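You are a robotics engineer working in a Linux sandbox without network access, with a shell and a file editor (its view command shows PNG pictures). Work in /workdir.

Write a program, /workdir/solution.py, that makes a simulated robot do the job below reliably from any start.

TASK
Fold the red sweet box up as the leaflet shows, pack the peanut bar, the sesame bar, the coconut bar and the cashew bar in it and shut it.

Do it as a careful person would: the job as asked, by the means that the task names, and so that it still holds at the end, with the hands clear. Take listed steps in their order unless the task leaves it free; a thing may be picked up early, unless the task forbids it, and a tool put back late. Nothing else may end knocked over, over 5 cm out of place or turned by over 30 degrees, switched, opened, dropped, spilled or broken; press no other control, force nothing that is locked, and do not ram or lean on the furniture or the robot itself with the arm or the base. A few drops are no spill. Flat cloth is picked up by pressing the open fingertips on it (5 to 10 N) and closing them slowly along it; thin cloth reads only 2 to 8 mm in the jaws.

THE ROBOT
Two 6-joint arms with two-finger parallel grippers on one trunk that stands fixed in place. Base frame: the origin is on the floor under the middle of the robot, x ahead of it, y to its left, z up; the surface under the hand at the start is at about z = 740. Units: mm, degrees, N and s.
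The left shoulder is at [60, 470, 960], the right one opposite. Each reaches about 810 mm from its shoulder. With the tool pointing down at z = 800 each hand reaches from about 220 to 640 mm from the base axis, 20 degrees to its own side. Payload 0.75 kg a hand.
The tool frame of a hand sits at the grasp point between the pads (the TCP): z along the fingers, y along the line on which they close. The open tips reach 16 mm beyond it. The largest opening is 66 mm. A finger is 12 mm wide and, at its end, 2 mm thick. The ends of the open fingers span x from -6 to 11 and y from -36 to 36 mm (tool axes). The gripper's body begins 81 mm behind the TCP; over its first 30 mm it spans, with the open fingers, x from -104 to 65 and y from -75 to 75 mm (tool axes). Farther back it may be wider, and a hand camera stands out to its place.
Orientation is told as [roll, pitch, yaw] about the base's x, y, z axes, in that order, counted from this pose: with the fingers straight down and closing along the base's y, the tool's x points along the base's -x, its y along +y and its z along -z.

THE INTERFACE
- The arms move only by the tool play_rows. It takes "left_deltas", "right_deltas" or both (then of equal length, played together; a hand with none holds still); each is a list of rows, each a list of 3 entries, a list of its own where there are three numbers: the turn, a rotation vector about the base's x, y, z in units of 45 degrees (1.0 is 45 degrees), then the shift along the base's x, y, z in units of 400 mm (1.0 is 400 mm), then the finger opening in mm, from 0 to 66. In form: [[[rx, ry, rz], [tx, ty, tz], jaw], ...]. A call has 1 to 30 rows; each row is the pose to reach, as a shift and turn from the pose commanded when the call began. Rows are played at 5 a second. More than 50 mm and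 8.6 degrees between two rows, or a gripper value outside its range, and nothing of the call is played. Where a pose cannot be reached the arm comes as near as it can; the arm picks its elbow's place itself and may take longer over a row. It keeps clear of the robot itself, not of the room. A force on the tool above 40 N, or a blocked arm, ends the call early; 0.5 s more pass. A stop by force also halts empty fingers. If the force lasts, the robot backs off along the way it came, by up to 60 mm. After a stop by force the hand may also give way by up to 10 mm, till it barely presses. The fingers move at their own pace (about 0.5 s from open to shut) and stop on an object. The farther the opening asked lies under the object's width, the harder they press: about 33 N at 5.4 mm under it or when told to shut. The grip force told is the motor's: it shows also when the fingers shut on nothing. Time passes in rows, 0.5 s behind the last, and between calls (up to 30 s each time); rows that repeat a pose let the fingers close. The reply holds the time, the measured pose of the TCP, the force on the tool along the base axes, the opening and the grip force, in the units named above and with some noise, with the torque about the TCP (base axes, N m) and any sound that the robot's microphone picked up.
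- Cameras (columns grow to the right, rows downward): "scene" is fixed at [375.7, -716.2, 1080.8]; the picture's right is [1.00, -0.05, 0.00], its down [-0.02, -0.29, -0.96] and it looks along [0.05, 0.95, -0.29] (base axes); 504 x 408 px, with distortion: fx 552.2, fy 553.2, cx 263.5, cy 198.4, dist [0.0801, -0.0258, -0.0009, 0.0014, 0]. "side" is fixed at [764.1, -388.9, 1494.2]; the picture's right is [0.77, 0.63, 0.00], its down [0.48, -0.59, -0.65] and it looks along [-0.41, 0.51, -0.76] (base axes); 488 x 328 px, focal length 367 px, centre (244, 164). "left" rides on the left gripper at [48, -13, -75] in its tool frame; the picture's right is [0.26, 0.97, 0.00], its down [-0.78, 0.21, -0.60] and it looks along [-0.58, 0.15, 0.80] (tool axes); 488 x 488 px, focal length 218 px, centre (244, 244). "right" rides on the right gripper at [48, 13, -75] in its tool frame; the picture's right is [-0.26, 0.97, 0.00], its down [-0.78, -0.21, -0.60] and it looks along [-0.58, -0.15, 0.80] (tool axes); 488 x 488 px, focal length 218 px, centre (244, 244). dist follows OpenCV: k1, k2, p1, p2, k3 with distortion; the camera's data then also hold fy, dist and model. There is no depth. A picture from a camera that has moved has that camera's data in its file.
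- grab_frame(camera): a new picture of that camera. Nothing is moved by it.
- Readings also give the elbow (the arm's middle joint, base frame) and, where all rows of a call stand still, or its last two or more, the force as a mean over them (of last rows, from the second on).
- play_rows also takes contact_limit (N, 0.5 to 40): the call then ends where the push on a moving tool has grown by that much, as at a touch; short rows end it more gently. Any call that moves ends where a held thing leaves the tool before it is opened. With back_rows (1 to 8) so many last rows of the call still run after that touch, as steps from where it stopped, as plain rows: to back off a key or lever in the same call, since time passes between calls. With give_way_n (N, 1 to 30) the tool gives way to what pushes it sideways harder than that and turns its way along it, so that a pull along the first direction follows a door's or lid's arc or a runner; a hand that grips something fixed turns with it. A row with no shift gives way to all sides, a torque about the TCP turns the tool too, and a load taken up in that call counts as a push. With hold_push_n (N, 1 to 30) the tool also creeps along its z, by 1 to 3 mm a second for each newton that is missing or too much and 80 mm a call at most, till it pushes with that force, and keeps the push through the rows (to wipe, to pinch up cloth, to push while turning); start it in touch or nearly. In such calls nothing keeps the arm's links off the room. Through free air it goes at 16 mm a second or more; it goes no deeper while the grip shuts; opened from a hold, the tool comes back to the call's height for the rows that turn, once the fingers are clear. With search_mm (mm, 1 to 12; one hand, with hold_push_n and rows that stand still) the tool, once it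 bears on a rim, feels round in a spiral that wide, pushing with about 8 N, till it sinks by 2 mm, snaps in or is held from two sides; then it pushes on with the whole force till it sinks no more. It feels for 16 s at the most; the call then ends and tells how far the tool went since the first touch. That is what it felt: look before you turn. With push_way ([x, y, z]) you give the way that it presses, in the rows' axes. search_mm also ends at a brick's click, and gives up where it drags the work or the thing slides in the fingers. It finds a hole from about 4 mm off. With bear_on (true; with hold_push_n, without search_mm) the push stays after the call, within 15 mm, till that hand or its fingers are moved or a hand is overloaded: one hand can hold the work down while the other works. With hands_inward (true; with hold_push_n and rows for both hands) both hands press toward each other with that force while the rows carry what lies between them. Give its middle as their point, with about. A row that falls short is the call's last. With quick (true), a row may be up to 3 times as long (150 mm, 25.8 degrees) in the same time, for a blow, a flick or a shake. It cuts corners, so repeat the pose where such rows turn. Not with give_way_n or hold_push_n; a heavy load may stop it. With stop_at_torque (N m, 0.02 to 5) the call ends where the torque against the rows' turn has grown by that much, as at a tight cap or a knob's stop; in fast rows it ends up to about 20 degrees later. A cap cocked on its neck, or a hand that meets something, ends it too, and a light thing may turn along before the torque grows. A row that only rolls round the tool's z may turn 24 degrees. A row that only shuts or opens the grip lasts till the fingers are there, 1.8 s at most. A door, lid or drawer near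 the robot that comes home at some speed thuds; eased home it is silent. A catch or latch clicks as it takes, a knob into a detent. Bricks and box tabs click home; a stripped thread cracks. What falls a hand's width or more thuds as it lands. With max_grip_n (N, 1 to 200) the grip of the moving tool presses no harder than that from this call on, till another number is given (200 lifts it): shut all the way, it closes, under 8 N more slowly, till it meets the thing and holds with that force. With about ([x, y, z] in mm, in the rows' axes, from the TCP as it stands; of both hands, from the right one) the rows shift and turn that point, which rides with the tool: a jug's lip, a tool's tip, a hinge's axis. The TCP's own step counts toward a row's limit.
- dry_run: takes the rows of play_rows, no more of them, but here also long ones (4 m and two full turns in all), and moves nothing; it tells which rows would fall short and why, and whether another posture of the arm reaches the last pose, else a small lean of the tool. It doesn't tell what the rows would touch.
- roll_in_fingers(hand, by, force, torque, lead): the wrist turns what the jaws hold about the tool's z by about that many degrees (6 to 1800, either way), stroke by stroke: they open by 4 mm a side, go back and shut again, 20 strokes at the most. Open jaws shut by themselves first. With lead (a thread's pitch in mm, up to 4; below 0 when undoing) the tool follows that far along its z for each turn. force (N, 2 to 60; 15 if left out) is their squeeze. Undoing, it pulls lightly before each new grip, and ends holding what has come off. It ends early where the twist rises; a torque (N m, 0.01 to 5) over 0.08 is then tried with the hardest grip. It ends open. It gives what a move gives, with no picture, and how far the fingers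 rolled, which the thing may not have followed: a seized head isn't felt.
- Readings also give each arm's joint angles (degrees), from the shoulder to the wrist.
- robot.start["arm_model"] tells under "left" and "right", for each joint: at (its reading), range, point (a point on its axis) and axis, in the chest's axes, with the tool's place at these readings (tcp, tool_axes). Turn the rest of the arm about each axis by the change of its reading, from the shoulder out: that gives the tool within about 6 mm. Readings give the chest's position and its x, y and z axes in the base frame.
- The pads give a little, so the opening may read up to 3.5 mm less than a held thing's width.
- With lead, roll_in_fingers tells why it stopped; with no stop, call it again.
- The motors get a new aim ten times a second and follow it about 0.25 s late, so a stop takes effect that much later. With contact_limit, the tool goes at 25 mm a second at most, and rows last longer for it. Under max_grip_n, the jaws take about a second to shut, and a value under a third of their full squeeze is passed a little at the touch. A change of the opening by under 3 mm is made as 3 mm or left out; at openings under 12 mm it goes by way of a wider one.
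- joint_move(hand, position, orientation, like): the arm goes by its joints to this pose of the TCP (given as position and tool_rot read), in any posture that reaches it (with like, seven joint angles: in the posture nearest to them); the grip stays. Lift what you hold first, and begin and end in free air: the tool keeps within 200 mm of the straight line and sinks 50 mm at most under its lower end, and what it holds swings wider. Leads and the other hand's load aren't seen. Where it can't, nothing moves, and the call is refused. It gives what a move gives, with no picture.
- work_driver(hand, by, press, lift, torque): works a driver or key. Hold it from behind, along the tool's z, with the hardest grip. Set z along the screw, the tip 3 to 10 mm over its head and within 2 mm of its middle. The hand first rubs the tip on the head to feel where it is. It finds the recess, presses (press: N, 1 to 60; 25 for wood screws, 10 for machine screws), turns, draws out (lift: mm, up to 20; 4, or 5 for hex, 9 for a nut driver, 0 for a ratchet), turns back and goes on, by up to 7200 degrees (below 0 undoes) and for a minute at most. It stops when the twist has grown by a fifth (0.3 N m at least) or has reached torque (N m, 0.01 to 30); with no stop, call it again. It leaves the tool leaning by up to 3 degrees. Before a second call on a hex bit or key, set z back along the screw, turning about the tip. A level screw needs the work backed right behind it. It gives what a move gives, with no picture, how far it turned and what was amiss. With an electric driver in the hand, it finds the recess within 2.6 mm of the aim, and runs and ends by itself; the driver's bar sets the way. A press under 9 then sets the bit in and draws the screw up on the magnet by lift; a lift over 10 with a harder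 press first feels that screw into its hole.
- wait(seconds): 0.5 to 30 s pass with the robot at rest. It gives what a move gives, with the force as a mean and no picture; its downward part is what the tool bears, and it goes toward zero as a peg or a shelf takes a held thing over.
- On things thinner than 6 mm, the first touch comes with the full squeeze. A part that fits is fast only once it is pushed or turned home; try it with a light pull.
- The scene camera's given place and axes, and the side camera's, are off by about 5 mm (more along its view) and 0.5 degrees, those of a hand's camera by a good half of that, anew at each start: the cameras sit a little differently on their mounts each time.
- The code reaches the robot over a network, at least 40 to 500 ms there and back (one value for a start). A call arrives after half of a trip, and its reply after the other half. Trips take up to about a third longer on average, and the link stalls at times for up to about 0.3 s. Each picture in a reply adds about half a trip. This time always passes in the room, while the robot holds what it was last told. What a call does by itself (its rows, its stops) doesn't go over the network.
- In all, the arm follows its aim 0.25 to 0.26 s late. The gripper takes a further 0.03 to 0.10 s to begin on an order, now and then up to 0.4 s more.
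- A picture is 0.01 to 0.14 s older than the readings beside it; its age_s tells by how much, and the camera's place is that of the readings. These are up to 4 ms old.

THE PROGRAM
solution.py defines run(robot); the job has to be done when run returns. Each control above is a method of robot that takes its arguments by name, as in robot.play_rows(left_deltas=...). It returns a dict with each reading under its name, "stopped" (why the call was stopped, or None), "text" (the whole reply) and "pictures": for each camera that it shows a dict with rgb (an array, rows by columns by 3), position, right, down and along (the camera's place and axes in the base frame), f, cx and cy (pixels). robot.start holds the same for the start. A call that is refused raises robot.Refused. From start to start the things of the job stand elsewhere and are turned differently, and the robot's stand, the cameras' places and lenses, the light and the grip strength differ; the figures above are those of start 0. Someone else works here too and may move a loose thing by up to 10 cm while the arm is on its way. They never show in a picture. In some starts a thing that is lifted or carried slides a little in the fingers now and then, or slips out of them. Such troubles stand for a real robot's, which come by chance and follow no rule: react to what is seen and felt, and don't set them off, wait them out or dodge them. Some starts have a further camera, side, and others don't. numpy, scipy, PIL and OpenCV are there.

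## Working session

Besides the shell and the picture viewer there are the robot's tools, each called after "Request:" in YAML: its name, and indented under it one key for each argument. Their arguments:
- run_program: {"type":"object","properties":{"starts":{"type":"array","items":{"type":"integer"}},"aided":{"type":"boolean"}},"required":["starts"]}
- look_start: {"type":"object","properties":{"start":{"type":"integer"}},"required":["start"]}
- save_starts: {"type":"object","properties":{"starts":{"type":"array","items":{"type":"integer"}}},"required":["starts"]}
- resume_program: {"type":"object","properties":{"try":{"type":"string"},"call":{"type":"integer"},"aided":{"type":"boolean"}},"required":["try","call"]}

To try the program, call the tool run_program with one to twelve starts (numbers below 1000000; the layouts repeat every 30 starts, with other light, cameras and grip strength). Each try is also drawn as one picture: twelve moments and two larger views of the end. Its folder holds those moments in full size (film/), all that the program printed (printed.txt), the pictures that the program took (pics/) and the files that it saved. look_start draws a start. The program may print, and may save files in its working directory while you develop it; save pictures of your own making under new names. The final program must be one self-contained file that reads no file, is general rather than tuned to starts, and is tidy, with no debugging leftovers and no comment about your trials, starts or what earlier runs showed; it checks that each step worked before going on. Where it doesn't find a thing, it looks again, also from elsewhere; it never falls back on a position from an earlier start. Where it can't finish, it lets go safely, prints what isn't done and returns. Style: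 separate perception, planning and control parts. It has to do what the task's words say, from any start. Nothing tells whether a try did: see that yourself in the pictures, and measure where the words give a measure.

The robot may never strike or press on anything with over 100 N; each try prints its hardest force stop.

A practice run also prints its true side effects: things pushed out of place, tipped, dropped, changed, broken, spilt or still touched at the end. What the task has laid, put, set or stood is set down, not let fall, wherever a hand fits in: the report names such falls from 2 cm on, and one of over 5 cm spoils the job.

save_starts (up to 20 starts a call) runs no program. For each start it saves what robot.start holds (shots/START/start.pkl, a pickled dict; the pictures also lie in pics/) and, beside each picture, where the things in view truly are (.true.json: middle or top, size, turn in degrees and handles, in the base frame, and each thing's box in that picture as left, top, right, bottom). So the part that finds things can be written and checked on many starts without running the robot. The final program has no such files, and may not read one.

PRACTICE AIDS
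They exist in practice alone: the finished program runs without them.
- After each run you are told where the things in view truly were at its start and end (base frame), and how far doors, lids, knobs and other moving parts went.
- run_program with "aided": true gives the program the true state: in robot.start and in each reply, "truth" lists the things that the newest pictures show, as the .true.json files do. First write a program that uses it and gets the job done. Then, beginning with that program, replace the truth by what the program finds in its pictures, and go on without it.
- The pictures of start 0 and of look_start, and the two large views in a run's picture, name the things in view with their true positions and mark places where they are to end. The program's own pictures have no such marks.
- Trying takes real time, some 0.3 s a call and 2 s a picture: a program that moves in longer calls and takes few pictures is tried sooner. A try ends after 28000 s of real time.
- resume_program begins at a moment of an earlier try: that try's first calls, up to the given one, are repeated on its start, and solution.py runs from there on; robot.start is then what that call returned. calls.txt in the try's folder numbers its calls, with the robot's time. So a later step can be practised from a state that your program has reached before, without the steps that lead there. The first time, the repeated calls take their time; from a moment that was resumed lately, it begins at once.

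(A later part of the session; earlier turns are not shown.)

View /workdir/tmp/a.png

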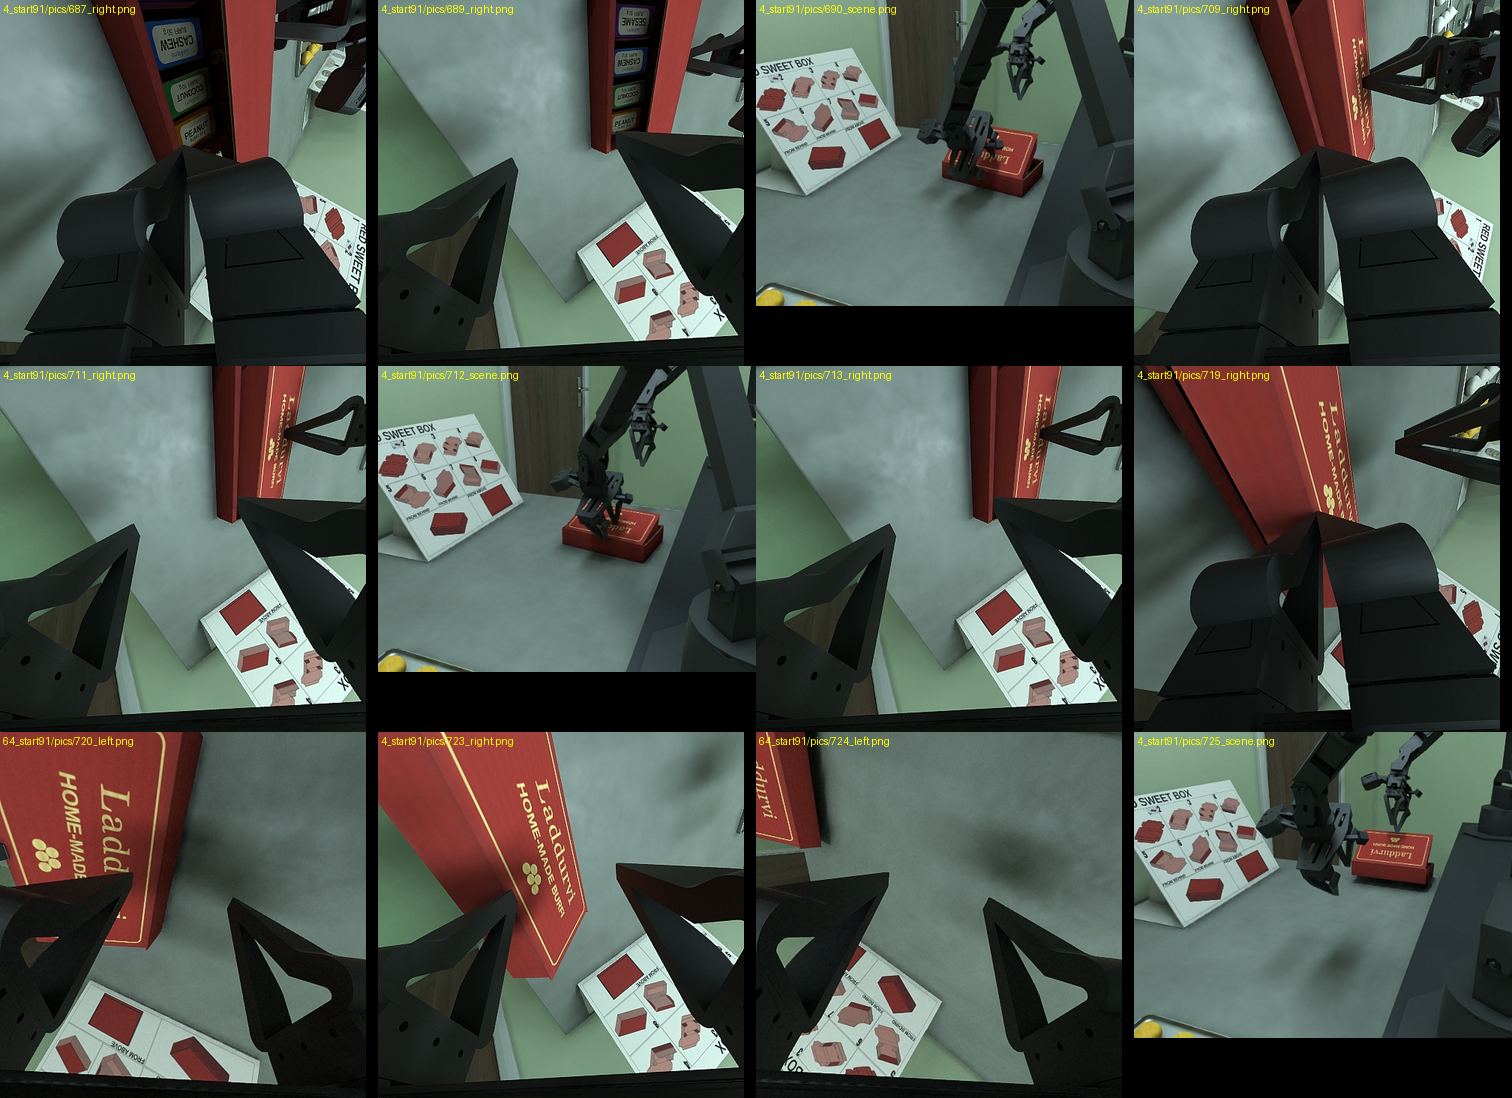

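```bash
cd /workdir && cat dev/dbg.py; cat dev/cl.py; cat st.sh lg.sh; ls runs | tr '\n' ' ' | cut -c1-3000
```

```text
import pickle,time,traceback,base64
np.set_printoptions(precision=1,suppress=True,linewidth=220)
def log(*a): open('out.txt','a').write(' '.join(f'{x:.1f}' if isinstance(x,float) else str(x) for x in a)+'\n')
def print(*a): log('PRINT',*a)
SHORT={'front wall':'front','wall top':'top','inner wall':'inner','back wall':'back','lid flap':'flap','left lid wing':'left wing','right lid wing':'right wing'}
def ab(n): return ''.join(w[0] for w in n.split()) if ' ' in n else n
def swap(n): return ' '.join(OTHER.get(w,w) for w in n.split())
class D: last=None; spy=None; job=None; mirrored=False; k=0; skip=0; state=None; stop_at=None; save=True; override=None; t0=time.process_time(); verbose=True; y0=0; limit=1e9; calibrated=lambda S:None
class Stop(BaseException): pass
class Spy:
    """wraps the real robot: counts calls, keeps truth, logs odd lines"""
    def __init__(s,robot,n=0): s.r=robot; s.start=robot.start; s.Refused=robot.Refused; s.n=n; s.T={}; s.t=0; s.note(robot.start); D.spy=s
    def note(s,r):
        s.t=r.get('time_s',s.t)
        for t in r.get('truth') or []:
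            n=t['name'].replace('red sweet box','').strip(); n=SHORT.get(n,n) or 'box'; s.T[n]=dict(t,n=s.n)
    def __getattr__(s,k):
        def f(**a):
            if s.t>D.limit: raise Stop()
            try: r=getattr(s.r,k)(**a)
            except s.Refused as e: s.n+=1; log('  !refused',s.n,str(e)[:200]); raise
            s.n+=1; s.note(r)
            ex=[l[:110] for l in r['text'].split('\n') if l and not l.startswith(('time_s','left_','right_','chest','left joints allow','right joints allow','taken','stops so far'))]
            if r['stopped'] and 'left the tool' in r['stopped'] and not any('ound' in l for l in ex): log('  !slip',s.n)
            elif ex or r['stopped']: log('  !call',s.n,(r['stopped'] or '')[:90],[l for l in ex if not l.startswith('stopped in')])
            return r
        return f
def truth(since=None):
    """angles, box (x,y,yaw), bars, in the program's frame, from replies since this call"""
    s=D.spy; since=s.n if since is None else since; m=-1 if D.mirrored else 1; T={n:t for n,t in s.T.items() if t['n']>=since}
    A={(swap(n) if D.mirrored else n):t['now'] for n,t in T.items() if n in PANELS and 'now' in t}
    b=T.get('box'); box=b and (b['centre'][0],m*b['centre'][1],m*wrap(b['yaw']+90),b.get('tilt'))
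    return A,box,{n:(t['centre'][0],m*t['centre'][1],t['centre'][2],m*t['yaw'],t.get('tilt')) for n,t in T.items() if n in HUES}
def tr(since=None):
    A,b,_=truth(since); return ' '.join(f'{ab(n)}:{A[n]:.0f}' for n in PANELS if abs(A.get(n,0))>0.7)+(f' box({b[0]:.0f},{b[1]:.0f},{b[2]:.0f})'+(f' TILT{b[3]}' if b[3] else '') if b else '')
def compare(S,since,tag):
    A,b,bars=truth(since); B=S.box; s=''
    for n in list(PANELS)[1:]:
        if abs(B[n])>2 or abs(A.get(n,0))>2:
            e=B[n]-A[n] if n in A else 0
            if n in ('top','inner') and 'top' in A and 'inner' in A: e=(B['curl']-A['top']-A['inner'])*(n=='inner')
            s+=f' {ab(n)}:{B[n]:.0f}'+(f'/{A[n]:.0f}'+'!'*int(abs(e)>6) if n in A else '')
    s+=f' box({B.p[0]:.0f},{B.p[1]:.0f},{B.yaw:.0f})'+(f'/({b[0]:.0f},{b[1]:.0f},{b[2]:.0f})' if b else '')
    for n,bar in S.bars.items():
        if n in bars:
            t=bars[n]; e=np.hypot(bar.p[0]-t[0],bar.p[1]-t[1]); a=wrap(bar.yaw-t[3],180)
            if e>6 or abs(a)>8 or t[4]: s+=f' {n[:4]}!{e:.0f}mm,{a:.0f}deg,tilt{t[4]}'
    s+=''.join(f' {n[:4]}?' for n in HUES if n not in S.seen)
    log(D.spy.n,tag,s)
    if D.override:
        for n,a in A.items():
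            if n!='base' and abs(B[n]-a)>D.override and not (n in('top','inner') and abs(B['curl']-A.get('top',B['top'])-A.get('inner',B['inner']))<D.override): S.world.expect(n,a,1); log('   override',n)
def show(rig,tag=''):
    s=''; B=rig.world.box
    for h in HANDS:
        g=rig.goal(h); p=rig.pose(h,g.point)
        if h in rig.holds and not (g.push[2]<-15 and g.jaw==0 and np.linalg.norm(p.at-g.at)<4): s+=f" {h[0]}{np.int32(B.local(p.at))} e{np.int32(np.round((p.at-g.at)@B.R))} p{np.int32(g.push@B.R)} f{np.int32(rig.arms[h].force@B.R)} g{rig.arms[h].gap:.0f}"
    if D.verbose: log('   ',D.spy.n,tag,s,tr())
def around(cls,name):
    def deco(f):
        old=getattr(cls,name)
        def g(self,*a,**k): return f(lambda:old(self,*a,**k),self,*a,**k)
        g.__name__=name; setattr(cls,name,g)
    return deco
def plain(o):
    if isinstance(o,(Pose,Bar,Chain,Arm,World,Station,Box)): return ('@',type(o).__name__,plain(o.__dict__))
    if isinstance(o,dict): return {k:plain(v) for k,v in o.items()}
    if isinstance(o,list): return [plain(v) for v in o]
    return o
def unplain(o):
    if isinstance(o,tuple) and len(o)==3 and isinstance(o[0],str) and o[0]=='@':
        C=globals()[o[1]]; x=Bar(0,0,0,o[2]['yaw'],o[2].get('pitch',0),o[2].get('roll',0)) if C is Bar else Box(o[2]['state']) if C is Box else C.__new__(C); x.__dict__.update(unplain(o[2])); return x
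    if isinstance(o,dict): return {k:unplain(v) for k,v in o.items()}
    if isinstance(o,list): return [unplain(v) for v in o]
    return o
def checkpoint(job):
    S=job.skills; r=S.rig
    if D.save: pickle.dump(plain(dict(n=D.spy.n,k=D.k,y0=D.y0,mirrored=D.mirrored,job={k:v for k,v in job.__dict__.items() if k!='skills'},skills={k:v for k,v in S.__dict__.items() if k not in('rig','world')},rig={k:v for k,v in r.__dict__.items() if k not in('robot','reply')})),open(f'{D.spy.n}.ck','wb'))
def apply_state(job,d):
    d=unplain(pickle.loads(d)); job.__dict__.update(d['job']); job.skills.__dict__.update(d['skills']); job.skills.rig.__dict__.update(d['rig']); job.skills.world=job.skills.rig.world
@around(Job,'__init__')
def _(go,job,robot): D.mirrored=isinstance(robot,Mirror); go(); D.job=job; log('mirrored',D.mirrored)
def stage(go,job,name):
    if name==D.last:
        if D.k<D.skip: return
        log('=== again'); return go()
    D.k+=1; D.last=name
    if D.k<D.skip: return
    if D.k==D.skip: apply_state(job,D.state)
    if D.stop_at and D.k>=D.stop_at: checkpoint(job); raise Stop()
    log(f'=== {D.k} {name} n={D.spy.n} t={D.spy.t:.0f} cpu={time.process_time()-D.t0:.0f}'); return go()
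@around(Job,'achieve')
def _(go,job,least,action,*a,**k): return stage(go,job,action.__name__+' '+' '.join(map(str,a)))
@around(Job,'pack')
def _(go,job): return stage(go,job,'pack')
@around(Job,'attempt')
def _(go,job,action,*a):
    if action.__name__ in('look','survey'): return go()
    checkpoint(job); log(D.spy.n,'>>',action.__name__,*[x for x in a if isinstance(x,(str,int)) or np.size(x)==3]); return go()
@around(Moves,'get_bearings')
def _(go,S):
    if D.skip: return
    go(); D.y0=S.box.p[1]; compare(S,0,'bearings'); log('  errors',S.world.x[:6],S.world.x[18:24]); D.calibrated(S)
@around(Moves,'look')
def _(go,S,creases=(),thorough=False):
    n=D.spy.n+1; go(); compare(S,n,f'look{"+"*thorough} m{D.matches}')
@around(Moves,'survey')
def _(go,S,views=None):
    go(); log(D.spy.n,'survey',{n[:4]:(int(b.p[0]),int(b.p[1]),int(b.p[2]),int(b.yaw)) for n,b in S.bars.items()})
    if any(b.fallen for b in S.bars.values()):
        bar_report(S,'fallen',{n:b for n,b in S.bars.items() if b.fallen and n==D.name})
    if D.save: pickle.dump(S.cluttered,open(f'clutter{D.spy.n}.pkl','wb'))
@around(World,'update')
def _(go,W,views,names):
    if D.save: pickle.dump(dict(n=D.spy.n,ids=[v.id for v in views],names=names,x=W.x,cov=W.cov),open('updates.pkl','ab'))
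    D.matches=go(); return D.matches
D.snap=()
def snap(S):
    if any(f.name in D.snap for f in traceback.extract_stack()):
        for c in ('scene',*HANDS): S.rig.view(c)
@around(Rig,'call')
def _(go,rig,control,**a):
    ok=go()
    if D.save: pickle.dump(dict(n=D.spy.n,stopped=rig.reply['stopped'],hands=[h for h in HANDS if h+'_deltas' in a],holds=list(rig.holds),arms={h:dict(q=x.q,force=x.force,torque=x.torque,command=x.command,offset=x.offset,gap=x.gap,grip=x.grip) for h,x in rig.arms.items()}),open('calls.pkl','ab'))
    return ok
D.trace=()
@around(Rig,'move')
def _(go,rig,*a,**k):
    go(); st=[f.name for f in traceback.extract_stack()]
    if any(n in D.trace for n in st) and not {'look','way','travel'}&set(st):
        for c in D.cams: rig.view(c)
        show(rig,'move')
D.cams=('scene','left','right')
@around(Moves,'dwell')
def _(go,S,seconds=7): go(); show(S.rig,'dwell')
@around(Moves,'drive_hands')
def _(go,S,*a,**k):
    n=D.spy.n; f=go(); n=D.spy.n-n
    if any(x.name in D.snap for x in traceback.extract_stack()):
        for c in D.cams: S.rig.view(c)
    show(S.rig,f'drive{n}'); return f
@around(Moves,'follow')
def _(go,S,*a,**k):
    go()
    if D.verbose>1: show(S.rig,'follow'); snap(S)
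D.drops=[]
@around(Rig,'_play')
def _(go,rig,rows,free,options):
    h=next(iter(rows)); w=rows[h]; st=[f.name for f in traceback.extract_stack()]
    if D.drops and free and w[-1].load is not None and 'bring' in st and 'lay_down' not in st and len(w)>2 and (D.drops[0] is None or D.drops[0][0]<1 or rig.world.box.local(w[-1].at)[0]>-60):
        d=D.drops.pop(0)
        if d:
            share,spin,shift=d; k=max(1,int(share*len(w))); p=w[k-1]; spin=p.R@vec(*spin); p2=p.turned(p.at,vec(*spin)).shifted(vec(*shift))
            if ease(rig.world,h,[p2],D.job.skills.room())<3: spin=-spin; p2=p.turned(p.at,vec(*spin)).shifted(vec(*shift))
            while np.abs(spin).max()>3 and ease(rig.world,h,[p2],D.job.skills.room())<3: spin=.85*vec(*spin); p2=p.turned(p.at,spin).shifted(vec(*shift))
            w[k:]=[p.toward(p2,x) for x in np.linspace(0,1,8)]+[p2.but(jaw=46)]*4+[p2.but(jaw=0)]*4
            log('  DROP at',p2.at,'box',rig.world.box.local(p2.at),spin); go(); rig.reply['stopped']='left the tool'; return False
    return go()
def bar_report(S,tag,bars):
    T=truth(0)[2]
    log('  ',tag,*[f"{n[:4]} {np.int32(b.p+BAR_MIDDLE)} y{b.yaw:.0f} p{b.pitch:.0f} r{b.roll:.0f} / {np.int32(T[n][:3])} y{T[n][3]:.0f} t{T[n][4]}" for n,b in bars.items() if n in T])
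@around(Skills,'hover')
def _(go,S,name,goal):
    D.name=name; g,b=go()
    if b.fallen: bar_report(S,f'{D.spy.n} hover {g.hand} open {g.opening}',{name:b})
    return g,b
D.views=0
@around(Rig,'view')
def _(go,rig,name,picture=None):
    v=go(); v.id=D.views; D.views+=1
    if D.save and D.job: pickle.dump(dict(id=v.id,name=name,pic=dict(rgb=np.ascontiguousarray(v.rgb),position=v.told_eye,right=v.told_R[:,0],down=v.told_R[:,1],along=v.told_R[:,2],f=v.focal[0],fy=v.focal[1],cx=v.centre[0]+.5,cy=v.centre[1]+.5,dist=v.dist),q=v.q,gap=v.gap,x=rig.world.x,cov=rig.world.cov,T=truth(),n=D.spy.n,qs={h:(a.q,a.gap) for h,a in rig.arms.items()},bars=plain(D.job.skills.bars),chains={h:a.chain.__dict__ for h,a in rig.arms.items()}),open('views.pkl','ab'))
    return v
def check_rows(rig,rows,free):
    W=rig.world; B=W.box; msg=''; bars=[b.outline() for b in D.job.skills.bars.values()]; tree=cKDTree(np.vstack(bars+[BALL]))
    for h,ps in rows.items():
        q=rig.arms[h].q; worst={}; q4=999; o=OTHER[h]
        for k,p in enumerate(ps):
            q,miss=W.joints(h,p.tcp,p.R,q); q4=min(q4,abs(q[4]))
            if k%2 and k!=len(ps)-1: continue
            P=p.outline()
            d={'stand':np.maximum(P[:,0]-STAND_FRONT,P[:,2]-STAND_TOP).min()-8,'table':P[-len(GRIPPER):,2].min()-TABLE-10,'hand':cKDTree((rows[o][k] if o in rows else rig.goal(o)).outline()).query(P,distance_upper_bound=80)[0].min()-15,'leaflet':np.maximum(612+0.55*(P[:,2]-TABLE)-P[:,0],abs(P[:,1]-D.y0)-190).min()}
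            if p.jaw!=52 and p.load is None and abs(p.jaw-BAR[1]-7)>.1 and not any(f.name=='move_bar' for f in traceback.extract_stack(limit=7)): d['bar']=tree.query(P,distance_upper_bound=30)[0].min()-5
            if free and k>2: d.update({n:x+1.4 for n,x in zip(PANELS,B.distances(P))})
            for n,x in d.items(): worst[n]=min(worst.get(n,1e9),x)
            m=np.minimum(q-W.chains[h].limits[0],W.chains[h].limits[1]-q); j=f'limit{m.argmin()}'; worst[j]=min(worst.get(j,1e9),m.min()-4)
        bad={ab(n):round(float(x)) for n,x in worst.items() if x<-.5}
        if q4<12: bad['q4']=round(q4)
        if bad: msg+=f' {h} {bad}'
    if msg: log('   ? call',D.spy.n+1,[f.name for f in traceback.extract_stack() if f.name in vars(Folds) or f.name in vars(Moves) or f.name in vars(Skills)][-2:],msg)
_run=run
def run(robot):
    try:
        if CK and robot.start['time_s']>1:
            t=min(CK,key=lambda t:abs(t-robot.start['time_s'])); log('resumed at',robot.start['time_s'],'with',CK[t][0],t)
            D.state=base64.b64decode(CK[t][1]); d=pickle.loads(D.state); D.skip=d['k']; robot=Spy(robot,d['n'])
            robot.start={**pickle.loads(base64.b64decode(MODEL)),**robot.start}; D.y0=d.get('y0',0)
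            job=Job(Mirror(robot) if d['mirrored'] else robot); apply_state(job,D.state); job.run(); log('DONE')
        else: _run(Spy(robot))
    except Stop: log('STOPPED as planned')
    except Trouble as t: log('TROUBLE',t)
    except Exception: log(''.join(traceback.format_exc().splitlines(True)[-12:]))
    log(f'END n={D.spy.n} t={D.spy.t:.0f} cpu={time.process_time()-D.t0:.0f}')
"""python3 dev/cl.py run from to : the readings after each call"""
exec(open('/workdir/dev/util.py').read())
np.set_printoptions(precision=0,suppress=True,linewidth=220)
def unplain(o):
    if isinstance(o,tuple) and len(o)==3 and isinstance(o[0],str) and o[0]=='@':
        C=globals()[o[1]]; x=C.__new__(C); x.__dict__.update(unplain(o[2])); return x
    if isinstance(o,dict): return {k:unplain(v) for k,v in o.items()}
    if isinstance(o,list): return [unplain(v) for v in o]
    return o
d=glob.glob(f'/workdir/runs/{sys.argv[1]}*')[0]; f=open(d+'/calls.pkl','rb'); lo,hi=map(int,sys.argv[2:4]); ABS='abs' in sys.argv
cks=sorted(int(os.path.basename(c)[:-3]) for c in glob.glob(d+'/*.ck'))
while True:
    try: r=pickle.load(f)
    except EOFError: break
    if lo<=r['n']<=hi:
        W=unplain(pickle.load(open(f"{d}/{max([c for c in cks if c<=r['n']] or cks[:1])}.ck",'rb')))['rig']['world']; B=FLAT if ABS else W.box; s=''
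        for h,a in r['arms'].items():
            p,R=W.tool(h,a['q']); pr,_=W.chains[h].pose(a['q']); s+=f" {h[0]}{'*' if h in r['hands'] else ' '}{B.local(p+R@TIP)} tilt{np.arccos(-R[2,2])/DEG:.0f} cmd{(a['command'][0]-pr)@B.R} f{a['force']@B.R} g{a['gap']:.0f}"
        print(r['n'],s,(r['stopped'] or '')[:60])
#!/bin/bash
# st.sh RUN : what went wrong in each start of a batch
cd /workdir; for d in runs/$1_start*; do echo "== $d"; grep "PRINT\|!call\|TROUBLE\|!slip\|Error\|!refused" $d/out.txt | grep -v "heard: click\|!call.*passed its limit" | cut -c1-${W:-170} | uniq; grep -o ">> [a-z_]*" $d/out.txt | cut -c4- | uniq -c | awk '{printf "%s%s ", $2, ($1>1?"x"$1:"")} END {print ""}' | sed 's/break_edgex2 raise_sidex2 fold_earsx2/S/; s/carry tip_base crease_inner_wall raise_front lock_front raise_back/W/; s/carry fold_wing double_wing fold_wing double_wing fold_flap/L/'; done
#!/bin/bash
# lg.sh run [from-pattern] [to-pattern] : compact log
f=$(ls -d /workdir/runs/$1* | head -1)/out.txt
sed -n "/${2:-.}/,/${3:-^END}/p" $f | sed -E "s/ (${DROP:-lbe|rbe|ls|rs}):[-0-9\/!]+//g; s/ (pean|sesa|coco|cash)![^ ]*//g; s/\[ +/[/g; s/  +/ /g" | cut -c1-${W:-190} | head -${N:-70}
003_start2 004_start2 005_start2 006_start2 006_start27 006_start3 007_start2 008_start2 009_start2 010_start2 011_start2 012_start2 013_start2 014_start2 015_start2 016_start2 017_start2 018_start2 019_start2 020_start2 021_start2 022_start2 023_start2 024_start2 025_start2 026_start2 027_start2 028_start2 029_start2 030_start2 031_start2 032_start2 033_start2 034_start2 035_start2 036_start2 037_start2 038_start2 039_start2 040_start2 041_start2 042_start2 043_start2 044_start2 045_start2 046_start2 047_start0 047_start1 047_start10 047_start17 047_start21 047_start23 047_start24 047_start27 047_start4 047_start6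 047_start8 047_start9 048_start21 049_start21 050_start21 051_start21 052_start21 053_start21 054_start21 055_start21 056_start32 056_start33 056_start35 056_start36 056_start37 056_start40 056_start41 056_start43 056_start44 056_start49 056_start54 056_start58 057_start41 058_start35 058_start37 058_start41 058_start60 058_start61 058_start64 058_start68 058_start69 058_start72 058_start75 058_start77 058_start82 059_start35 060_start35 061_start35 062_start35 063_start46 063_start48 063_start50 063_start51 063_start53 063_start55 063_start56 063_start57 063_start59 063_start62 063_start70 063_start74 064_start100 064_start101 064_start90 064_start91 064_start92 064_start93 064_start94 064_start95 064_start96 064_start97 064_start98 064_start99 
```

```bash
cd /workdir && cat src/40_planning.py; sed -n 1,263p src/10_models.py
```

```text
# ====================================================================== planning

class Room:
    """What a hand has to keep clear of: the table, the robot's stand, the box and a cloud of further points."""

    def __init__(self, box, points):
        self.box, self.cloud = box, cKDTree(points)

    def clearance(self, points):
        stand = np.maximum(points[:, 0] - STAND_FRONT, points[:, 2] - STAND_TOP).min()
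        shoulder = np.linalg.norm(np.abs(points[:, :2]) - SHOULDER, axis=1).min() - SHOULDER_RADIUS
        return min(points[:, 2].min() - TABLE, stand, shoulder, self.box.distances(points).min(),
                   self.cloud.query(points, distance_upper_bound=40)[0].min() - 3)


def posture(world, hand, pose):
    """Joint readings for a pose with the wrist bent the usual way, or None if it is out of reach."""
    offset = pose.tcp - 200 * pose.R[:, 2] - world.chains[hand].points[1]
    waist = -SIGN[hand] * np.arctan2(offset[1], offset[0]) / DEG
    if np.linalg.norm(offset) < 615:
        for forearm in (0, 70, -70):
            for roll in (0, 120, -120):
                q, miss = world.joints(hand, pose.tcp, pose.R, vec(waist, 30, 85, forearm, 60, roll))
                if miss < 1 and q[4] > 5 and abs(q[3]) < 150:
                    return q
    return None


def ease(world, hand, poses, room):
    """The least margin, in degrees or mm, that the joints and the gripper's body have along these poses."""
    q, least, (low, high) = posture(world, hand, poses[0]), np.inf, world.chains[hand].limits
    if q is None:
        return -np.inf
    for pose in poses:
        q, miss = world.joints(hand, pose.tcp, pose.R, q)
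        least = min(least, (q - low).min() - 20 * miss, (high - q).min(), q[4] - 10,
                    room.clearance(GRIPPER @ pose.R.T + pose.tcp))
    return least


def apart(pose, other):
    return cKDTree(pose.outline()).query(other.outline(), distance_upper_bound=100)[0].min()


def by_joints(world, hand, stops):
    """Waypoints through these stops with the joints turning evenly, or None; the roll counts at the ends only."""
    joints, end = [posture(world, hand, stop) for stop in stops], stops[-1]
    if any(q is None for q in joints):
        return None
    joints, way = np.array(joints), [stops[0]]
    joints[:, 5] = np.linspace(joints[0, 5], joints[-1, 5], len(joints))
    for a, b in zip(joints, joints[1:]):
        for q in np.linspace(a, b, 2 + int(np.max(np.abs(b - a) * vec(3, 3, 3, 1, 1, 1)) / 15))[1:]:
            p, R = world.tool(hand, q)
            way.append(end.but(at=p + R @ end.point, R=R))
    return way


def route(world, hand, start, end, room):
    """Waypoints that keep clear of everything: up as far as needed, across or round, and down."""
    spare = [room.clearance(pose.outline()) for pose in (start, end)]

    def shortfall(pose):
        wanted = min(15, *(gap - 3 + 0.1 * pose.off(other) for gap, other in zip(spare, (start, end))))
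        return max(0, wanted - room.clearance(pose.outline()))

    def stops(height, detour):
        a, b = (pose.shifted(max(0, TABLE + height - pose.at[2]) * UP) for pose in (start, end))
        if detour == "aside":
            return [a, a.toward(b, 0.5).shifted(vec(0, SIGN[hand] * 110, 0)), b]
        if detour == "near":
            return [a, *(a.toward(b, share).but(at=vec(STAND_FRONT + 58, *pose.at[1:]))
                         for share, pose in ((0.33, a), (0.67, b))), b]
        return [a, b]

    best = (np.inf, np.inf, None)
    for height, detour in ((0, ""), (45, ""), (70, ""), (70, "near"), (110, ""), (110, "aside"), (160, ""),
                           (160, "aside"), (190, ""), (230, ""), (230, "aside")):
        way = by_joints(world, hand, stops(height, detour))
        if way:
            rising = [p.toward(top, share) for p, top in ((start, way[0]), (end, way[-1])) for share in (0.3, 0.65)]
            lacks = vec(*map(shortfall, way + rising))
            if not lacks.any():
                return way + [end]
            best = min(best, (lacks @ lacks, lacks.max(), way + [end]), key=lambda option: option[0])
    if best[1] > 13:
        raise Trouble(f"the {hand} hand finds no free way to {np.round(end.at)}")
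    return best[2]


def vantage(box, hand, second=False):
    """A pose, clear of the work, from which the hand's camera sees the box; the second is from the robot's side."""
    s, rim = SIGN[hand], box.rim() - box.p
    high = rim[rim[:, 2] > 60]
    y, z = np.max(s * high[:, 1] + 90, initial=205), np.max(high[:, 2] + 40, initial=150)
    if second:
        return Pose((285, box.p[1] + s * (y - 85), TABLE + z), leaning(35, s * 175), 66)
    return Pose((np.clip(box.p[0] - 20, 330, 400), box.p[1] + s * y, TABLE + z), leaning(30, s * 90), 66)


def slide_path(box, place):
    """The box on its way to a place (x, y, yaw), keeping off the leaflet as it turns."""
    start, limit, path = box.place, max(LEAFLET_FOOT, box.rim()[:, 0].max()), []
    change = np.r_[place[:2] - start[:2], wrap(place[2] - start[2])]
    for share in np.linspace(0, 1, 2 + int(max(np.linalg.norm(change[:2]) / 15, abs(change[2]) / 6)))[1:]:
        x, y, yaw = start + share * change
        path.append(box.moved(x - max(0, box.moved(x, y, yaw).rim()[:, 0].max() - limit), y, yaw))
    return path


def outermost_spot(path, side):
    """Where (u, v) to press on the blank to drag it along this path, as far to the left (+1) or right (-1) as may be.

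    Small panels are chosen, as the table's friction on a large one would resist the turning.
    """
    def worth(spot):
        points = [(step.at(*spot), step.p) for step in path]
        return min(side * (at[1] - middle[1]) - 2 * max(0, abs(at[0] - 380) - 100) for at, middle in points)

    spots = (0, 124), (-84, 121), (82, 121), (-129, 0), (-129, 70), (165, 111), (234, 0), (234, 60)
    return max(((u, s * v) for u, v in spots for s in (1, -1)), key=worth)


def patch(u0, u1, v0, v1):
    return lattice(*(np.linspace(a, b, 2 + int((b - a) / 15)) for a, b in ((u0, u1), (v0, v1))), 0).reshape(-1, 3)


class Station:
    """A place (x, y, yaw) where both arms reach well for some of the steps, and the table needed there."""

    def __init__(self, place, leeway, angles, body, *hands):
        self.place, self.leeway = vec(*place), vec(*leeway)
        self.box = FLAT.folded(angles).moved(*place)
        rim = self.box.local(self.box.rim())
        self.footprint = np.vstack([rim[rim[:, 2] < 25][::2], patch(*body)])
        self.hands = np.vstack([patch(*strip) for strip in (body, *hands)])

    def holds(self, box):
        return (np.abs(wrap(box.place - self.place, vec(1e4, 1e4, 360))) <= self.leeway).all()


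def stations(box):
    """For the sides and ears; for the front and back walls; for the lid and the packing."""
    sides = {hand + part: 85 for hand in HANDS for part in (" side", " front ear", " back ear")}
    walls = {**sides, "front": 90, "top": 90, "inner": 90, "back": 45}
    blank = (-140, 240, -85, 85)
    return [Station((338, np.clip(box.p[1], -42, 0), 0), (12, 16, 7), {}, blank, (-25, 25, -200, 200)),
            Station((376, 25, -83), (10, 10, 5), sides, blank, (-210, -148, -25, 60), (251, 305, -65, -5)),
            Station((340, -10, -83), (18, 24, 9), walls, (-60, 90, -100, 100))]


def work_area(box, stations):
    """Points (x, y) on the table that the box and the hands need, on the way to these stations and at them."""
    points = []
    for station in stations:
        points += [station.footprint @ step.R.T + step.p for step in (box, *slide_path(box, station.place))]
        box = station.box
        points.append(station.hands @ box.R.T + box.p)
    return np.vstack(points)[:, :2]


def parking_spots(bar, taken, margins):
    """Various places for a bar that keep these margins from the clouds (x, y) that are taken, the nearest first."""
    spots = np.mgrid[232:570:8, -480:480:8, 0:180:30].reshape(3, -1).T.astype(float)
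    own = lattice(np.linspace(-41, 41, 7), (-17, 0, 17), 0).reshape(-1, 3)
    c, s = cosd(spots[:, 2:]), sind(spots[:, 2:])
    points = spots[:, None, :2] + np.stack([c * own[:, 0] - s * own[:, 1], s * own[:, 0] + c * own[:, 1]], -1)
    cost, found = np.linalg.norm(spots[:, :2] - bar.p[:2], axis=1), {}
    for cloud, margin in zip(taken, margins):
        gap = cKDTree(cloud).query(points, distance_upper_bound=margin)[0].min(1)
        cost += np.where(gap < 0.55 * margin, np.inf, 12 * np.maximum(0, margin - gap))
    for x, y, yaw in spots[np.argsort(cost)[:np.isfinite(cost).sum()]]:
        found.setdefault((x // 40, y // 40, yaw // 90), Bar(x, y, TABLE, yaw))
    return list(found.values())


def free_slot(taken):
    """How far to the left the next bar goes: the outer places first, and clear of the places that are taken."""
    usual = (62, -62, 21, -21)[len(taken)]
    return max(range(-64, 65), key=lambda v: min([41] + [abs(v - other) for other in taken]) - 0.02 * abs(v - usual))


def slot(box, v):
    """A bar that lies in the box from front to back, so far to the left."""
    return Bar(*box.at(1.6, v, CARD), box.yaw)


class Grasp:
    """A way for one hand to take a bar across its width and to lay it down again."""

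    HEIGHT = 7.0

    def __init__(self, hand, opening, yaw=0, lean=0, cant=0, end_for_end=0):
        self.hand, self.opening, self.axes, self.cant = hand, opening, leaning(lean, 0, yaw), cant
        self.end_for_end = turn((0, 0, end_for_end))

    def taking(self, bar):
        lift = self.HEIGHT + self.opening / 4 * abs(sind(self.cant))
        return Pose(bar.p + lift * UP, bar.R @ turn((self.cant, 0, 0)) @ self.axes, self.opening)

    def holding(self, bar):
        return self._laden(bar, self.taking(bar).R)

    def laying(self, bar):
        return self._laden(bar, bar.R @ self.end_for_end @ self.axes)

    def _laden(self, bar, R):
        pose = Pose(bar.p + self.HEIGHT * UP, R)
        return pose.but(load=(bar.outline() - pose.tcp) @ R)


def finger_room(bar, room):
    """By how much more than a bar's width, up to 18 mm, the fingertips can be opened beside it."""
    spare = 0
    for wider in (2, 7, 12, 18):
        if room.clearance(Grasp(None, bar.width + wider).taking(bar).fingertips()) < 0:
            break
        spare = wider
    return spare


def best_grasp(world, hand, bar, goal, room, least=3.0, tried=()):
    """The grasp with most room to spare at both ends, or None; one that takes the bar as was tried counts less."""
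    def margin(pose):
        body = GRIPPER @ pose.R.T + pose.tcp
        leaflet = (LEAFLET_FOOT + 0.55 * (body[:, 2] - TABLE) - body[:, 0]).min()
        spare = min(20, ease(world, hand, [pose, pose.shifted(60 * UP)], room))
        return -np.inf if spare < least else spare + 0.1 * min(0, leaflet - 15)

    options = []
    opening = bar.width + max(7, finger_room(bar, room))
    for cants, leans in (((0,), (0, 12, -12)), ((0, 10, -10), (0, 12, -12, 24, -24))):
        for yaw in (0, 180):
            for lean in leans:
                takes = {cant: Grasp(hand, opening, yaw, lean, cant).taking(bar) for cant in cants}
                takes = {cant: margin(pose) - 12 * sum(pose.off(old) < 16 for old in tried)
                         for cant, pose in takes.items()}
                cant = max(cants, key=lambda c: takes[c] - 0.5 * abs(c))
                for way in (0, 180) if takes[cant] > -np.inf else ():
                    grasp = Grasp(hand, opening, yaw, lean, cant, way)
                    poses = grasp.taking(bar), grasp.laying(goal)
                    worth = takes[cant] + margin(poses[1]) - 0.2 * abs(lean) - 0.5 * abs(cant)
                    if worth > -np.inf:
                        roll = np.subtract(*(posture(world, hand, pose)[5] for pose in poses))
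                        options.append((worth - 0.03 * abs(roll), grasp))
        if any(worth > 28 for worth, _ in options):
            break
    return max(options, key=lambda option: option[0], default=(0, None))[1]


def choose_grasp(world, bar, goal, room, least=3.0, tried=()):
    """A grasp by the nearer hand, else by the other one, else None."""
    far = {hand: max(np.linalg.norm((end.p - chain.points[1])[:2]) for end in (bar, goal))
           for hand, chain in world.chains.items()}
    hands = sorted((hand for hand in HANDS if far[hand] < 655), key=far.get)
    return next(filter(None, (best_grasp(world, hand, bar, goal, room, least, tried) for hand in hands)), None)


def on_panel(box, panel, u, v, w, R, **details):
    """A pose that rides on a panel; its place and axes are given as the blank lies flat."""
    return Pose(box.at(u, v, w, panel), box.axes[INDEX[panel]] @ R, **details)


def pad(side, jaw):
    """The inner corner of the fingertip on this side (+1 or -1) of the tool's y."""
    return vec(TIP_X, side * jaw / 2, TIP_Z)


def angles(start, end, step=8.0):
    return np.linspace(start, end, 2 + int(abs(end - start) / step))[1:]


def tool_axes(y, z, like):
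    """Tool axes with the fingers along z and closing along y, of the two the one nearer to like."""
    y = y * np.sign(y @ like)
    return np.column_stack([np.cross(y, z), y, z])


def scooping(box, panel, edge, outward, angle, depth, force):
    """An open hand leaning outward whose lower fingertip lies under the panel, so deep past its edge."""
    box = box.folded({panel: angle})
    slope = max(angle, 45)
    R = tool_axes(unit(outward - UP), unit(-outward - UP), vec(0, 1, 0))
    at = box.at(*edge, 0, panel) - depth * (outward * cosd(slope) + UP * sind(slope))
    return Pose(at, R, 66, pad(np.sign(R[:, 1] @ outward), 66), force * box.axes[INDEX[panel]][:, 2])


def straddling(box, side, angle):
    """A hand that points down along a wing's crease, with a fingertip on the outer faces of the lid and the wing."""
    s, wing, lid = SIGN[side], side + " wing", box.axes[INDEX["lid"]]
    box = box.folded({wing: angle})
    a, crease, b = box.at(183, s * 72, 0, "lid"), box.at(183, s * 97.1, 0, "lid"), box.at(183, s * 122, 0, wing)
    R, gap = tool_axes(unit(b - a), -lid[:, 0], lid[:, 2]), np.linalg.norm(b - a)
    corner = vec(10 * np.sign(R[:, 0] @ (a + b - 2 * crease)), 0, 0)
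    return Pose(b, R, gap, pad(np.sign(R[:, 1] @ (b - a)), gap) + corner)


def hooking(box, at, toward, tilt, jaw, upper=False, push=(0, 0, 0)):
    """A hand leaning to the box's front (toward 180) or back (0), with its lower or upper fingertip at a point."""
    R = box.R @ leaning(tilt, toward, 90)
    lower = np.sign(R[:, 1] @ box.R[:, 0]) * cosd(toward)
    return Pose(at, R, jaw, pad(-lower if upper else lower, jaw), push)


# ======================================================================== models

CARD = 3.0


def blank_panels():
    """name -> (parent, point on the crease, crease axis, outline), all as the blank lies flat."""
    def strip(u0, u1, v0, v1=None):
        return [(u0, -v0), (u1, -(v1 or v0)), (u1, v1 or v0), (u0, v0)]

    panels = {
        "base": (None, (0, 0), (1, 0), strip(-62.6, 62.6, 101.5)),
        "front": ("base", (-62.6, 0), (0, 1), strip(-103.7, -62.6, 101.5)),
        "top": ("front", (-103.7, 0), (0, 1), strip(-110.4, -103.7, 98.8)),
        "inner": ("top", (-110.4, 0), (0, 1), strip(-148.5, -110.4, 96, 98.8)),
        "back": ("base", (62.6, 0), (0, -1), strip(62.6, 103.4, 101.5)),
        "lid": ("back", (103.4, 0), (0, -1), strip(103.4, 218.9, 97.1)),
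        "flap": ("lid", (218.9, 0), (0, -1), strip(218.9, 251.2, 93, 81)),
    }
    for hand, s in SIGN.items():
        def mirrored(*points):
            return [(u, s * v) for u, v in points][::s]

        panels[hand + " side"] = ("base", (0, s * 101.5), (s, 0), mirrored(
            (-59.2, 101.5), (59.2, 101.5), (59.2, 142.7), (-59.2, 142.7)))
        panels[hand + " front ear"] = (hand + " side", (-59.2, 0), (0, 1), mirrored(
            (-112.4, 104), (-59.2, 104), (-59.2, 141.2), (-92, 141.2), (-112.4, 131)))
        panels[hand + " back ear"] = (hand + " side", (59.2, 0), (0, -1), mirrored(
            (59.2, 104), (107.6, 104), (107.6, 131), (88, 141.2), (59.2, 141.2)))
        panels[hand + " wing"] = ("lid", (0, s * 97.1), (s, 0), mirrored(
            (109.5, 97.1), (211, 97.1), (199, 130.2), (147, 130.2), (132, 123.5), (119, 112.5)))
    return panels


PANELS = blank_panels()
INDEX = {name: i for i, name in enumerate(PANELS)}
OUTLINES = [np.array(panel[3], float) for panel in PANELS.values()]


def carried_by():
    """[i, j] tells whether folding crease j moves panel i."""
    table = np.zeros((len(PANELS), len(PANELS)), bool)
    for name, i in INDEX.items():
        while name != "base":
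            table[i, INDEX[name]] = True
            name = PANELS[name][0]
    return table


def rim_samples(step=4.0):
    """Rows of (panel, u, v, du, dv) along all outlines."""
    rows = []
    for i, outline in enumerate(OUTLINES):
        for a, b in zip(outline, np.roll(outline, -1, 0)):
            n = max(1, int(np.linalg.norm(b - a) / step))
            rows += [(i, *(a + (b - a) * (k + 0.5) / n), *unit(b - a)) for k in range(n)]
    return np.array(rows)


def half_spaces(outline):
    edge = np.roll(outline, -1, 0) - outline
    sides = np.c_[edge[:, 1], -edge[:, 0], np.zeros(len(edge))] / np.linalg.norm(edge, axis=1)[:, None]
    return np.vstack([sides, UP, -UP]), np.r_[(sides[:, :2] * outline).sum(1), CARD, 0]


CARRIED_BY = carried_by()
RIM = rim_samples()
RIM_PANEL = RIM[:, 0].astype(int)
SOLIDS = [half_spaces(outline) for outline in OUTLINES]
CUT = np.array([sum((normals[:-2] @ vec(u + dv, v - du, 0) < offsets[:-2]).all() for normals, offsets in SOLIDS) == 0
                for _, u, v, du, dv in RIM])


class Box:
    """The box in one state: x, y, z, two tilts and yaw of its base, then the crease angles."""

    def __init__(self, state):
        self.state = np.array(state, float)
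        self.p, self.yaw, self.place = self.state[:3], self.state[5], self.state[[0, 1, 5]]
        self.R = turn((*self.state[3:5], 0)) @ turn((0, 0, self.yaw))
        axes, origins, pivots, hinges = [], [], [], []
        for i, (parent, crease, axis, _) in enumerate(PANELS.values()):
            R, t = (axes[INDEX[parent]], origins[INDEX[parent]]) if parent else (self.R, self.p)
            crease, axis = vec(*crease, CARD / 2), vec(*axis, 0)
            fold = turn(axis * (self.state[5 + i] if parent else 0))
            pivots.append(R @ crease + t)
            hinges.append(R @ axis)
            axes.append(R @ fold)
            origins.append(t + R @ (crease - fold @ crease))
        self.axes, self.origins = np.array(axes), np.array(origins)
        self.pivots, self.hinges = np.array(pivots), np.array(hinges)

    def __getitem__(self, name):
        """A crease's angle; "curl" is that from the front wall to the inner wall, 180 when it is doubled."""
        return self["top"] + self["inner"] if name == "curl" else self.state[5 + INDEX[name]]

    def folded(self, angles):
        state = self.state.copy()
        for name, angle in angles.items():
            state[5 + INDEX[name]] = angle
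        return Box(state)

    def moved(self, x, y, yaw):
        return Box(np.r_[x, y, self.state[2:5], yaw, self.state[6:]])

    def tipped(self, wall, angle):
        """The box with its base tipped up about the crease of a wall that stays where it is."""
        pivot, spin = self.pivots[INDEX[wall]], -angle * self.hinges[INDEX[wall]]
        pose = np.r_[pivot + turn(spin) @ (self.p - pivot), self.state[3:5] + spin[:2]]
        return Box(np.r_[pose, self.state[5:]]).folded({wall: self[wall] + angle})

    def at(self, u, v, w=0.0, panel="base"):
        """Where a point given on the flat blank is now; w is 0 on the outer face."""
        return self.axes[INDEX[panel]] @ vec(u, v, w) + self.origins[INDEX[panel]]

    def local(self, points):
        return (points - self.p) @ self.R

    def rim(self, w=CARD / 2):
        """Points along the outlines of all panels."""
        flat = np.c_[RIM[:, 1:3], np.full(len(RIM), w)]
        return np.einsum("nij,nj->ni", self.axes[RIM_PANEL], flat) + self.origins[RIM_PANEL]

    def off(self, other):
        """How far any point of this box lies from the same point of the other."""
        return np.linalg.norm(self.rim() - other.rim(), axis=1).max()

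    def distances(self, points):
        """For each panel, roughly how near the nearest of these points comes to it."""
        return vec(*[((points - t) @ R @ normals.T - offsets).max(1).min()
                     for R, t, (normals, offsets) in zip(self.axes, self.origins, SOLIDS)])

    def first_hit(self, eye, rays):
        """For rays eye + t * ray: the panel met first (or -1) and its t."""
        nearest, panel = np.full(len(rays), np.inf), np.full(len(rays), -1)
        for i, (normals, offsets) in enumerate(SOLIDS):
            slope = rays @ self.axes[i] @ normals.T
            slope[np.abs(slope) < 1e-9] = 1e-9
            t = (offsets - normals @ ((eye - self.origins[i]) @ self.axes[i])) / slope
            enter, leave = np.where(slope < 0, t, -np.inf).max(1), np.where(slope > 0, t, np.inf).min(1)
            hit = (enter < leave) & (enter > 0) & (enter < nearest)
            nearest[hit], panel[hit] = enter[hit], i
        return panel, nearest


FLAT = Box(np.r_[0, 0, TABLE, np.zeros(2 + len(PANELS))])
BLANK_AREA = sum(cv2.contourArea(np.float32(outline)) for outline in OUTLINES)

TIP_X, TIP_Z = 2.8, 15.6
TIP = vec(TIP_X, 0, TIP_Z)


def shell(*sections, step=9.0):
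    """Points on a solid given by its cross-sections (z, x from, x to, y from, y to)."""
    def spaced(a, b, length):
        return np.linspace(a, b, 2 + int(length / step))

    points = []
    for a, b in zip(sections, sections[1:]):
        for z, x0, x1, y0, y1 in spaced(a, b, abs(b[0] - a[0])):
            points += [(x, y, z) for x in spaced(x0, x1, x1 - x0) for y in spaced(y0, y1, y1 - y0)
                       if x in (x0, x1) or y in (y0, y1) or z in (sections[0][0], sections[-1][0])]
    return np.array(points)


FINGER = shell((TIP_Z, -2.3, 7.9, 0, 2.4), (-25, -21, 19, 3.3, 19), (-48, -31, 28, 5, 25), (-81, -24, 20, 6, 27),
               step=5)
BLOCKS = [shell((z0, *section), (z1, *section), step=12) for z0, z1, *section in (
    (-77, -105, -33, 22, -75, 75), (-72, -97, 22, 65, -28, 28), (-98, -140, -105, -38, -25, 25),
    (-105, -225, -40, 28, -36, 36))]
GRIPPER = np.vstack(BLOCKS)
BALL = np.array([unit(p) for p in shell((-1, -1, 1, -1, 1), (1, -1, 1, -1, 1), step=0.6)])
STAND_FRONT, STAND_TOP, LEAFLET_FOOT = 178.0, 833.0, 598.0
SHOULDER, SHOULDER_RADIUS = vec(60, 470), 103.0

HUES = {"peanut bar": (25, 13), "sesame bar": (271, 25), "coconut bar": (130, 22), "cashew bar": (219, 22)}
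BAR, LABEL = vec(82, 34, 17), vec(60, 28)
BAR_SHELL = shell(*((z, -BAR[0] / 2, BAR[0] / 2, -BAR[1] / 2, BAR[1] / 2) for z in (0, BAR[2])), step=6)
BAR_MIDDLE = BAR[2] / 2 * UP


class Bar:
    """A bar: the middle of its underside if it lay flat, and the direction of its length.

    One that has fallen may also be pitched, and rolled about its length.
    """

    def __init__(self, x, y, z, yaw, pitch=0.0, roll=0.0, fallen=False):
        self.p, self.yaw, self.pitch, self.roll, self.fallen = vec(x, y, z), yaw, pitch, roll, fallen
        self.R = turn((0, 0, yaw)) @ turn((0, pitch, 0))
        self.axes = self.R @ turn((roll, 0, 0))
        self.width = BAR[1] * abs(cosd(roll)) + BAR[2] * abs(sind(roll))

    def outline(self, points=BAR_SHELL):
        return (points - BAR_MIDDLE) @ self.axes.T + self.p + BAR_MIDDLE

    def off(self, other):
        return np.linalg.norm(self.p - other.p) + BAR[0] / 2 * abs(sind(self.yaw - other.yaw))

    def facing(self, yaw):
        """The same bar, told from the end that is nearer to this direction."""
        way = 1 if cosd(self.yaw - yaw) >= 0 else -1
        return Bar(*self.p, yaw + wrap(self.yaw - yaw, 180), way * self.pitch, way * self.roll, self.fallen)


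def hand_parts(jaw):
    """Points over the two fingers and the blocks of a hand with this opening, in its tool frame."""
    finger = FINGER + vec(0, jaw / 2, 0)
    return [finger, finger * vec(1, -1, 1), *BLOCKS]


def camera_mount(hand):
    """Nominal place and axes (right, down, along as columns) of a hand's camera in its tool frame."""
    s = SIGN[hand]
    axes = [[s * 0.2555, 0.9668, 0], [-0.7755, s * 0.205, -0.597], [-0.5773, s * 0.1523, 0.8022]]
    return vec(48.2, -s * 13.1, -74.4), squared_up(np.transpose(axes))


class Chain:
    """Kinematics of one arm by its readings, from the robot's own description."""

    def __init__(self, model, chest, chest_axes):
        used = [0, 1, 3, 4, 5, 6]
        R = squared_up(np.transpose(chest_axes))
        self.at = np.array(model["at"])[used]
        self.limits = np.array(model["range"])[used].T
        self.points = np.array(model["point"])[used] @ R.T + chest
        self.axes = np.array([unit(R @ model["axis"][j]) for j in used])
        self.tcp = R @ model["tcp"] + chest
        self.tool = R @ squared_up(np.transpose(model["tool_axes"]))

    def frames(self, q):
        R, t, points, axes = np.eye(3), np.zeros(3), [], []
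        for angle, point, axis in zip(q - self.at, self.points, self.axes):
            points.append(R @ point + t)
            axes.append(R @ axis)
            step = turn(axis * angle)
            t = t + R @ (point - step @ point)
            R = R @ step
        return R @ self.tcp + t, R @ self.tool, np.array(points), np.array(axes)

    def pose(self, q):
        return self.frames(q)[:2]

    def jacobian(self, q, point=None):
        """mm and degrees of a point riding on the tool, for each degree of each joint."""
        p, _, points, axes = self.frames(q)
        return np.vstack([np.cross(axes, (p if point is None else point) - points).T * DEG, axes.T])

    def solve(self, p, R, q):
        """Joint angles near q for this pose, and by how much they miss it."""
        weight = vec(1, 1, 1, 3, 3, 3)
        for _ in range(40):
            p1, R1, points, axes = self.frames(q)
            miss = np.r_[p - p1, cv2.Rodrigues(R @ R1.T)[0].ravel() / DEG] * weight
            if np.abs(miss).max() < 0.02:
                break
            J = np.vstack([np.cross(axes, p1 - points).T * DEG, axes.T]) * weight[:, None]
            step = np.linalg.solve(J.T @ J + 0.003 * np.eye(6), J.T @ miss)
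            q = np.clip(q + step * min(1, 18 / np.abs(step).max()), *self.limits)
        return q, np.linalg.norm(miss)
```

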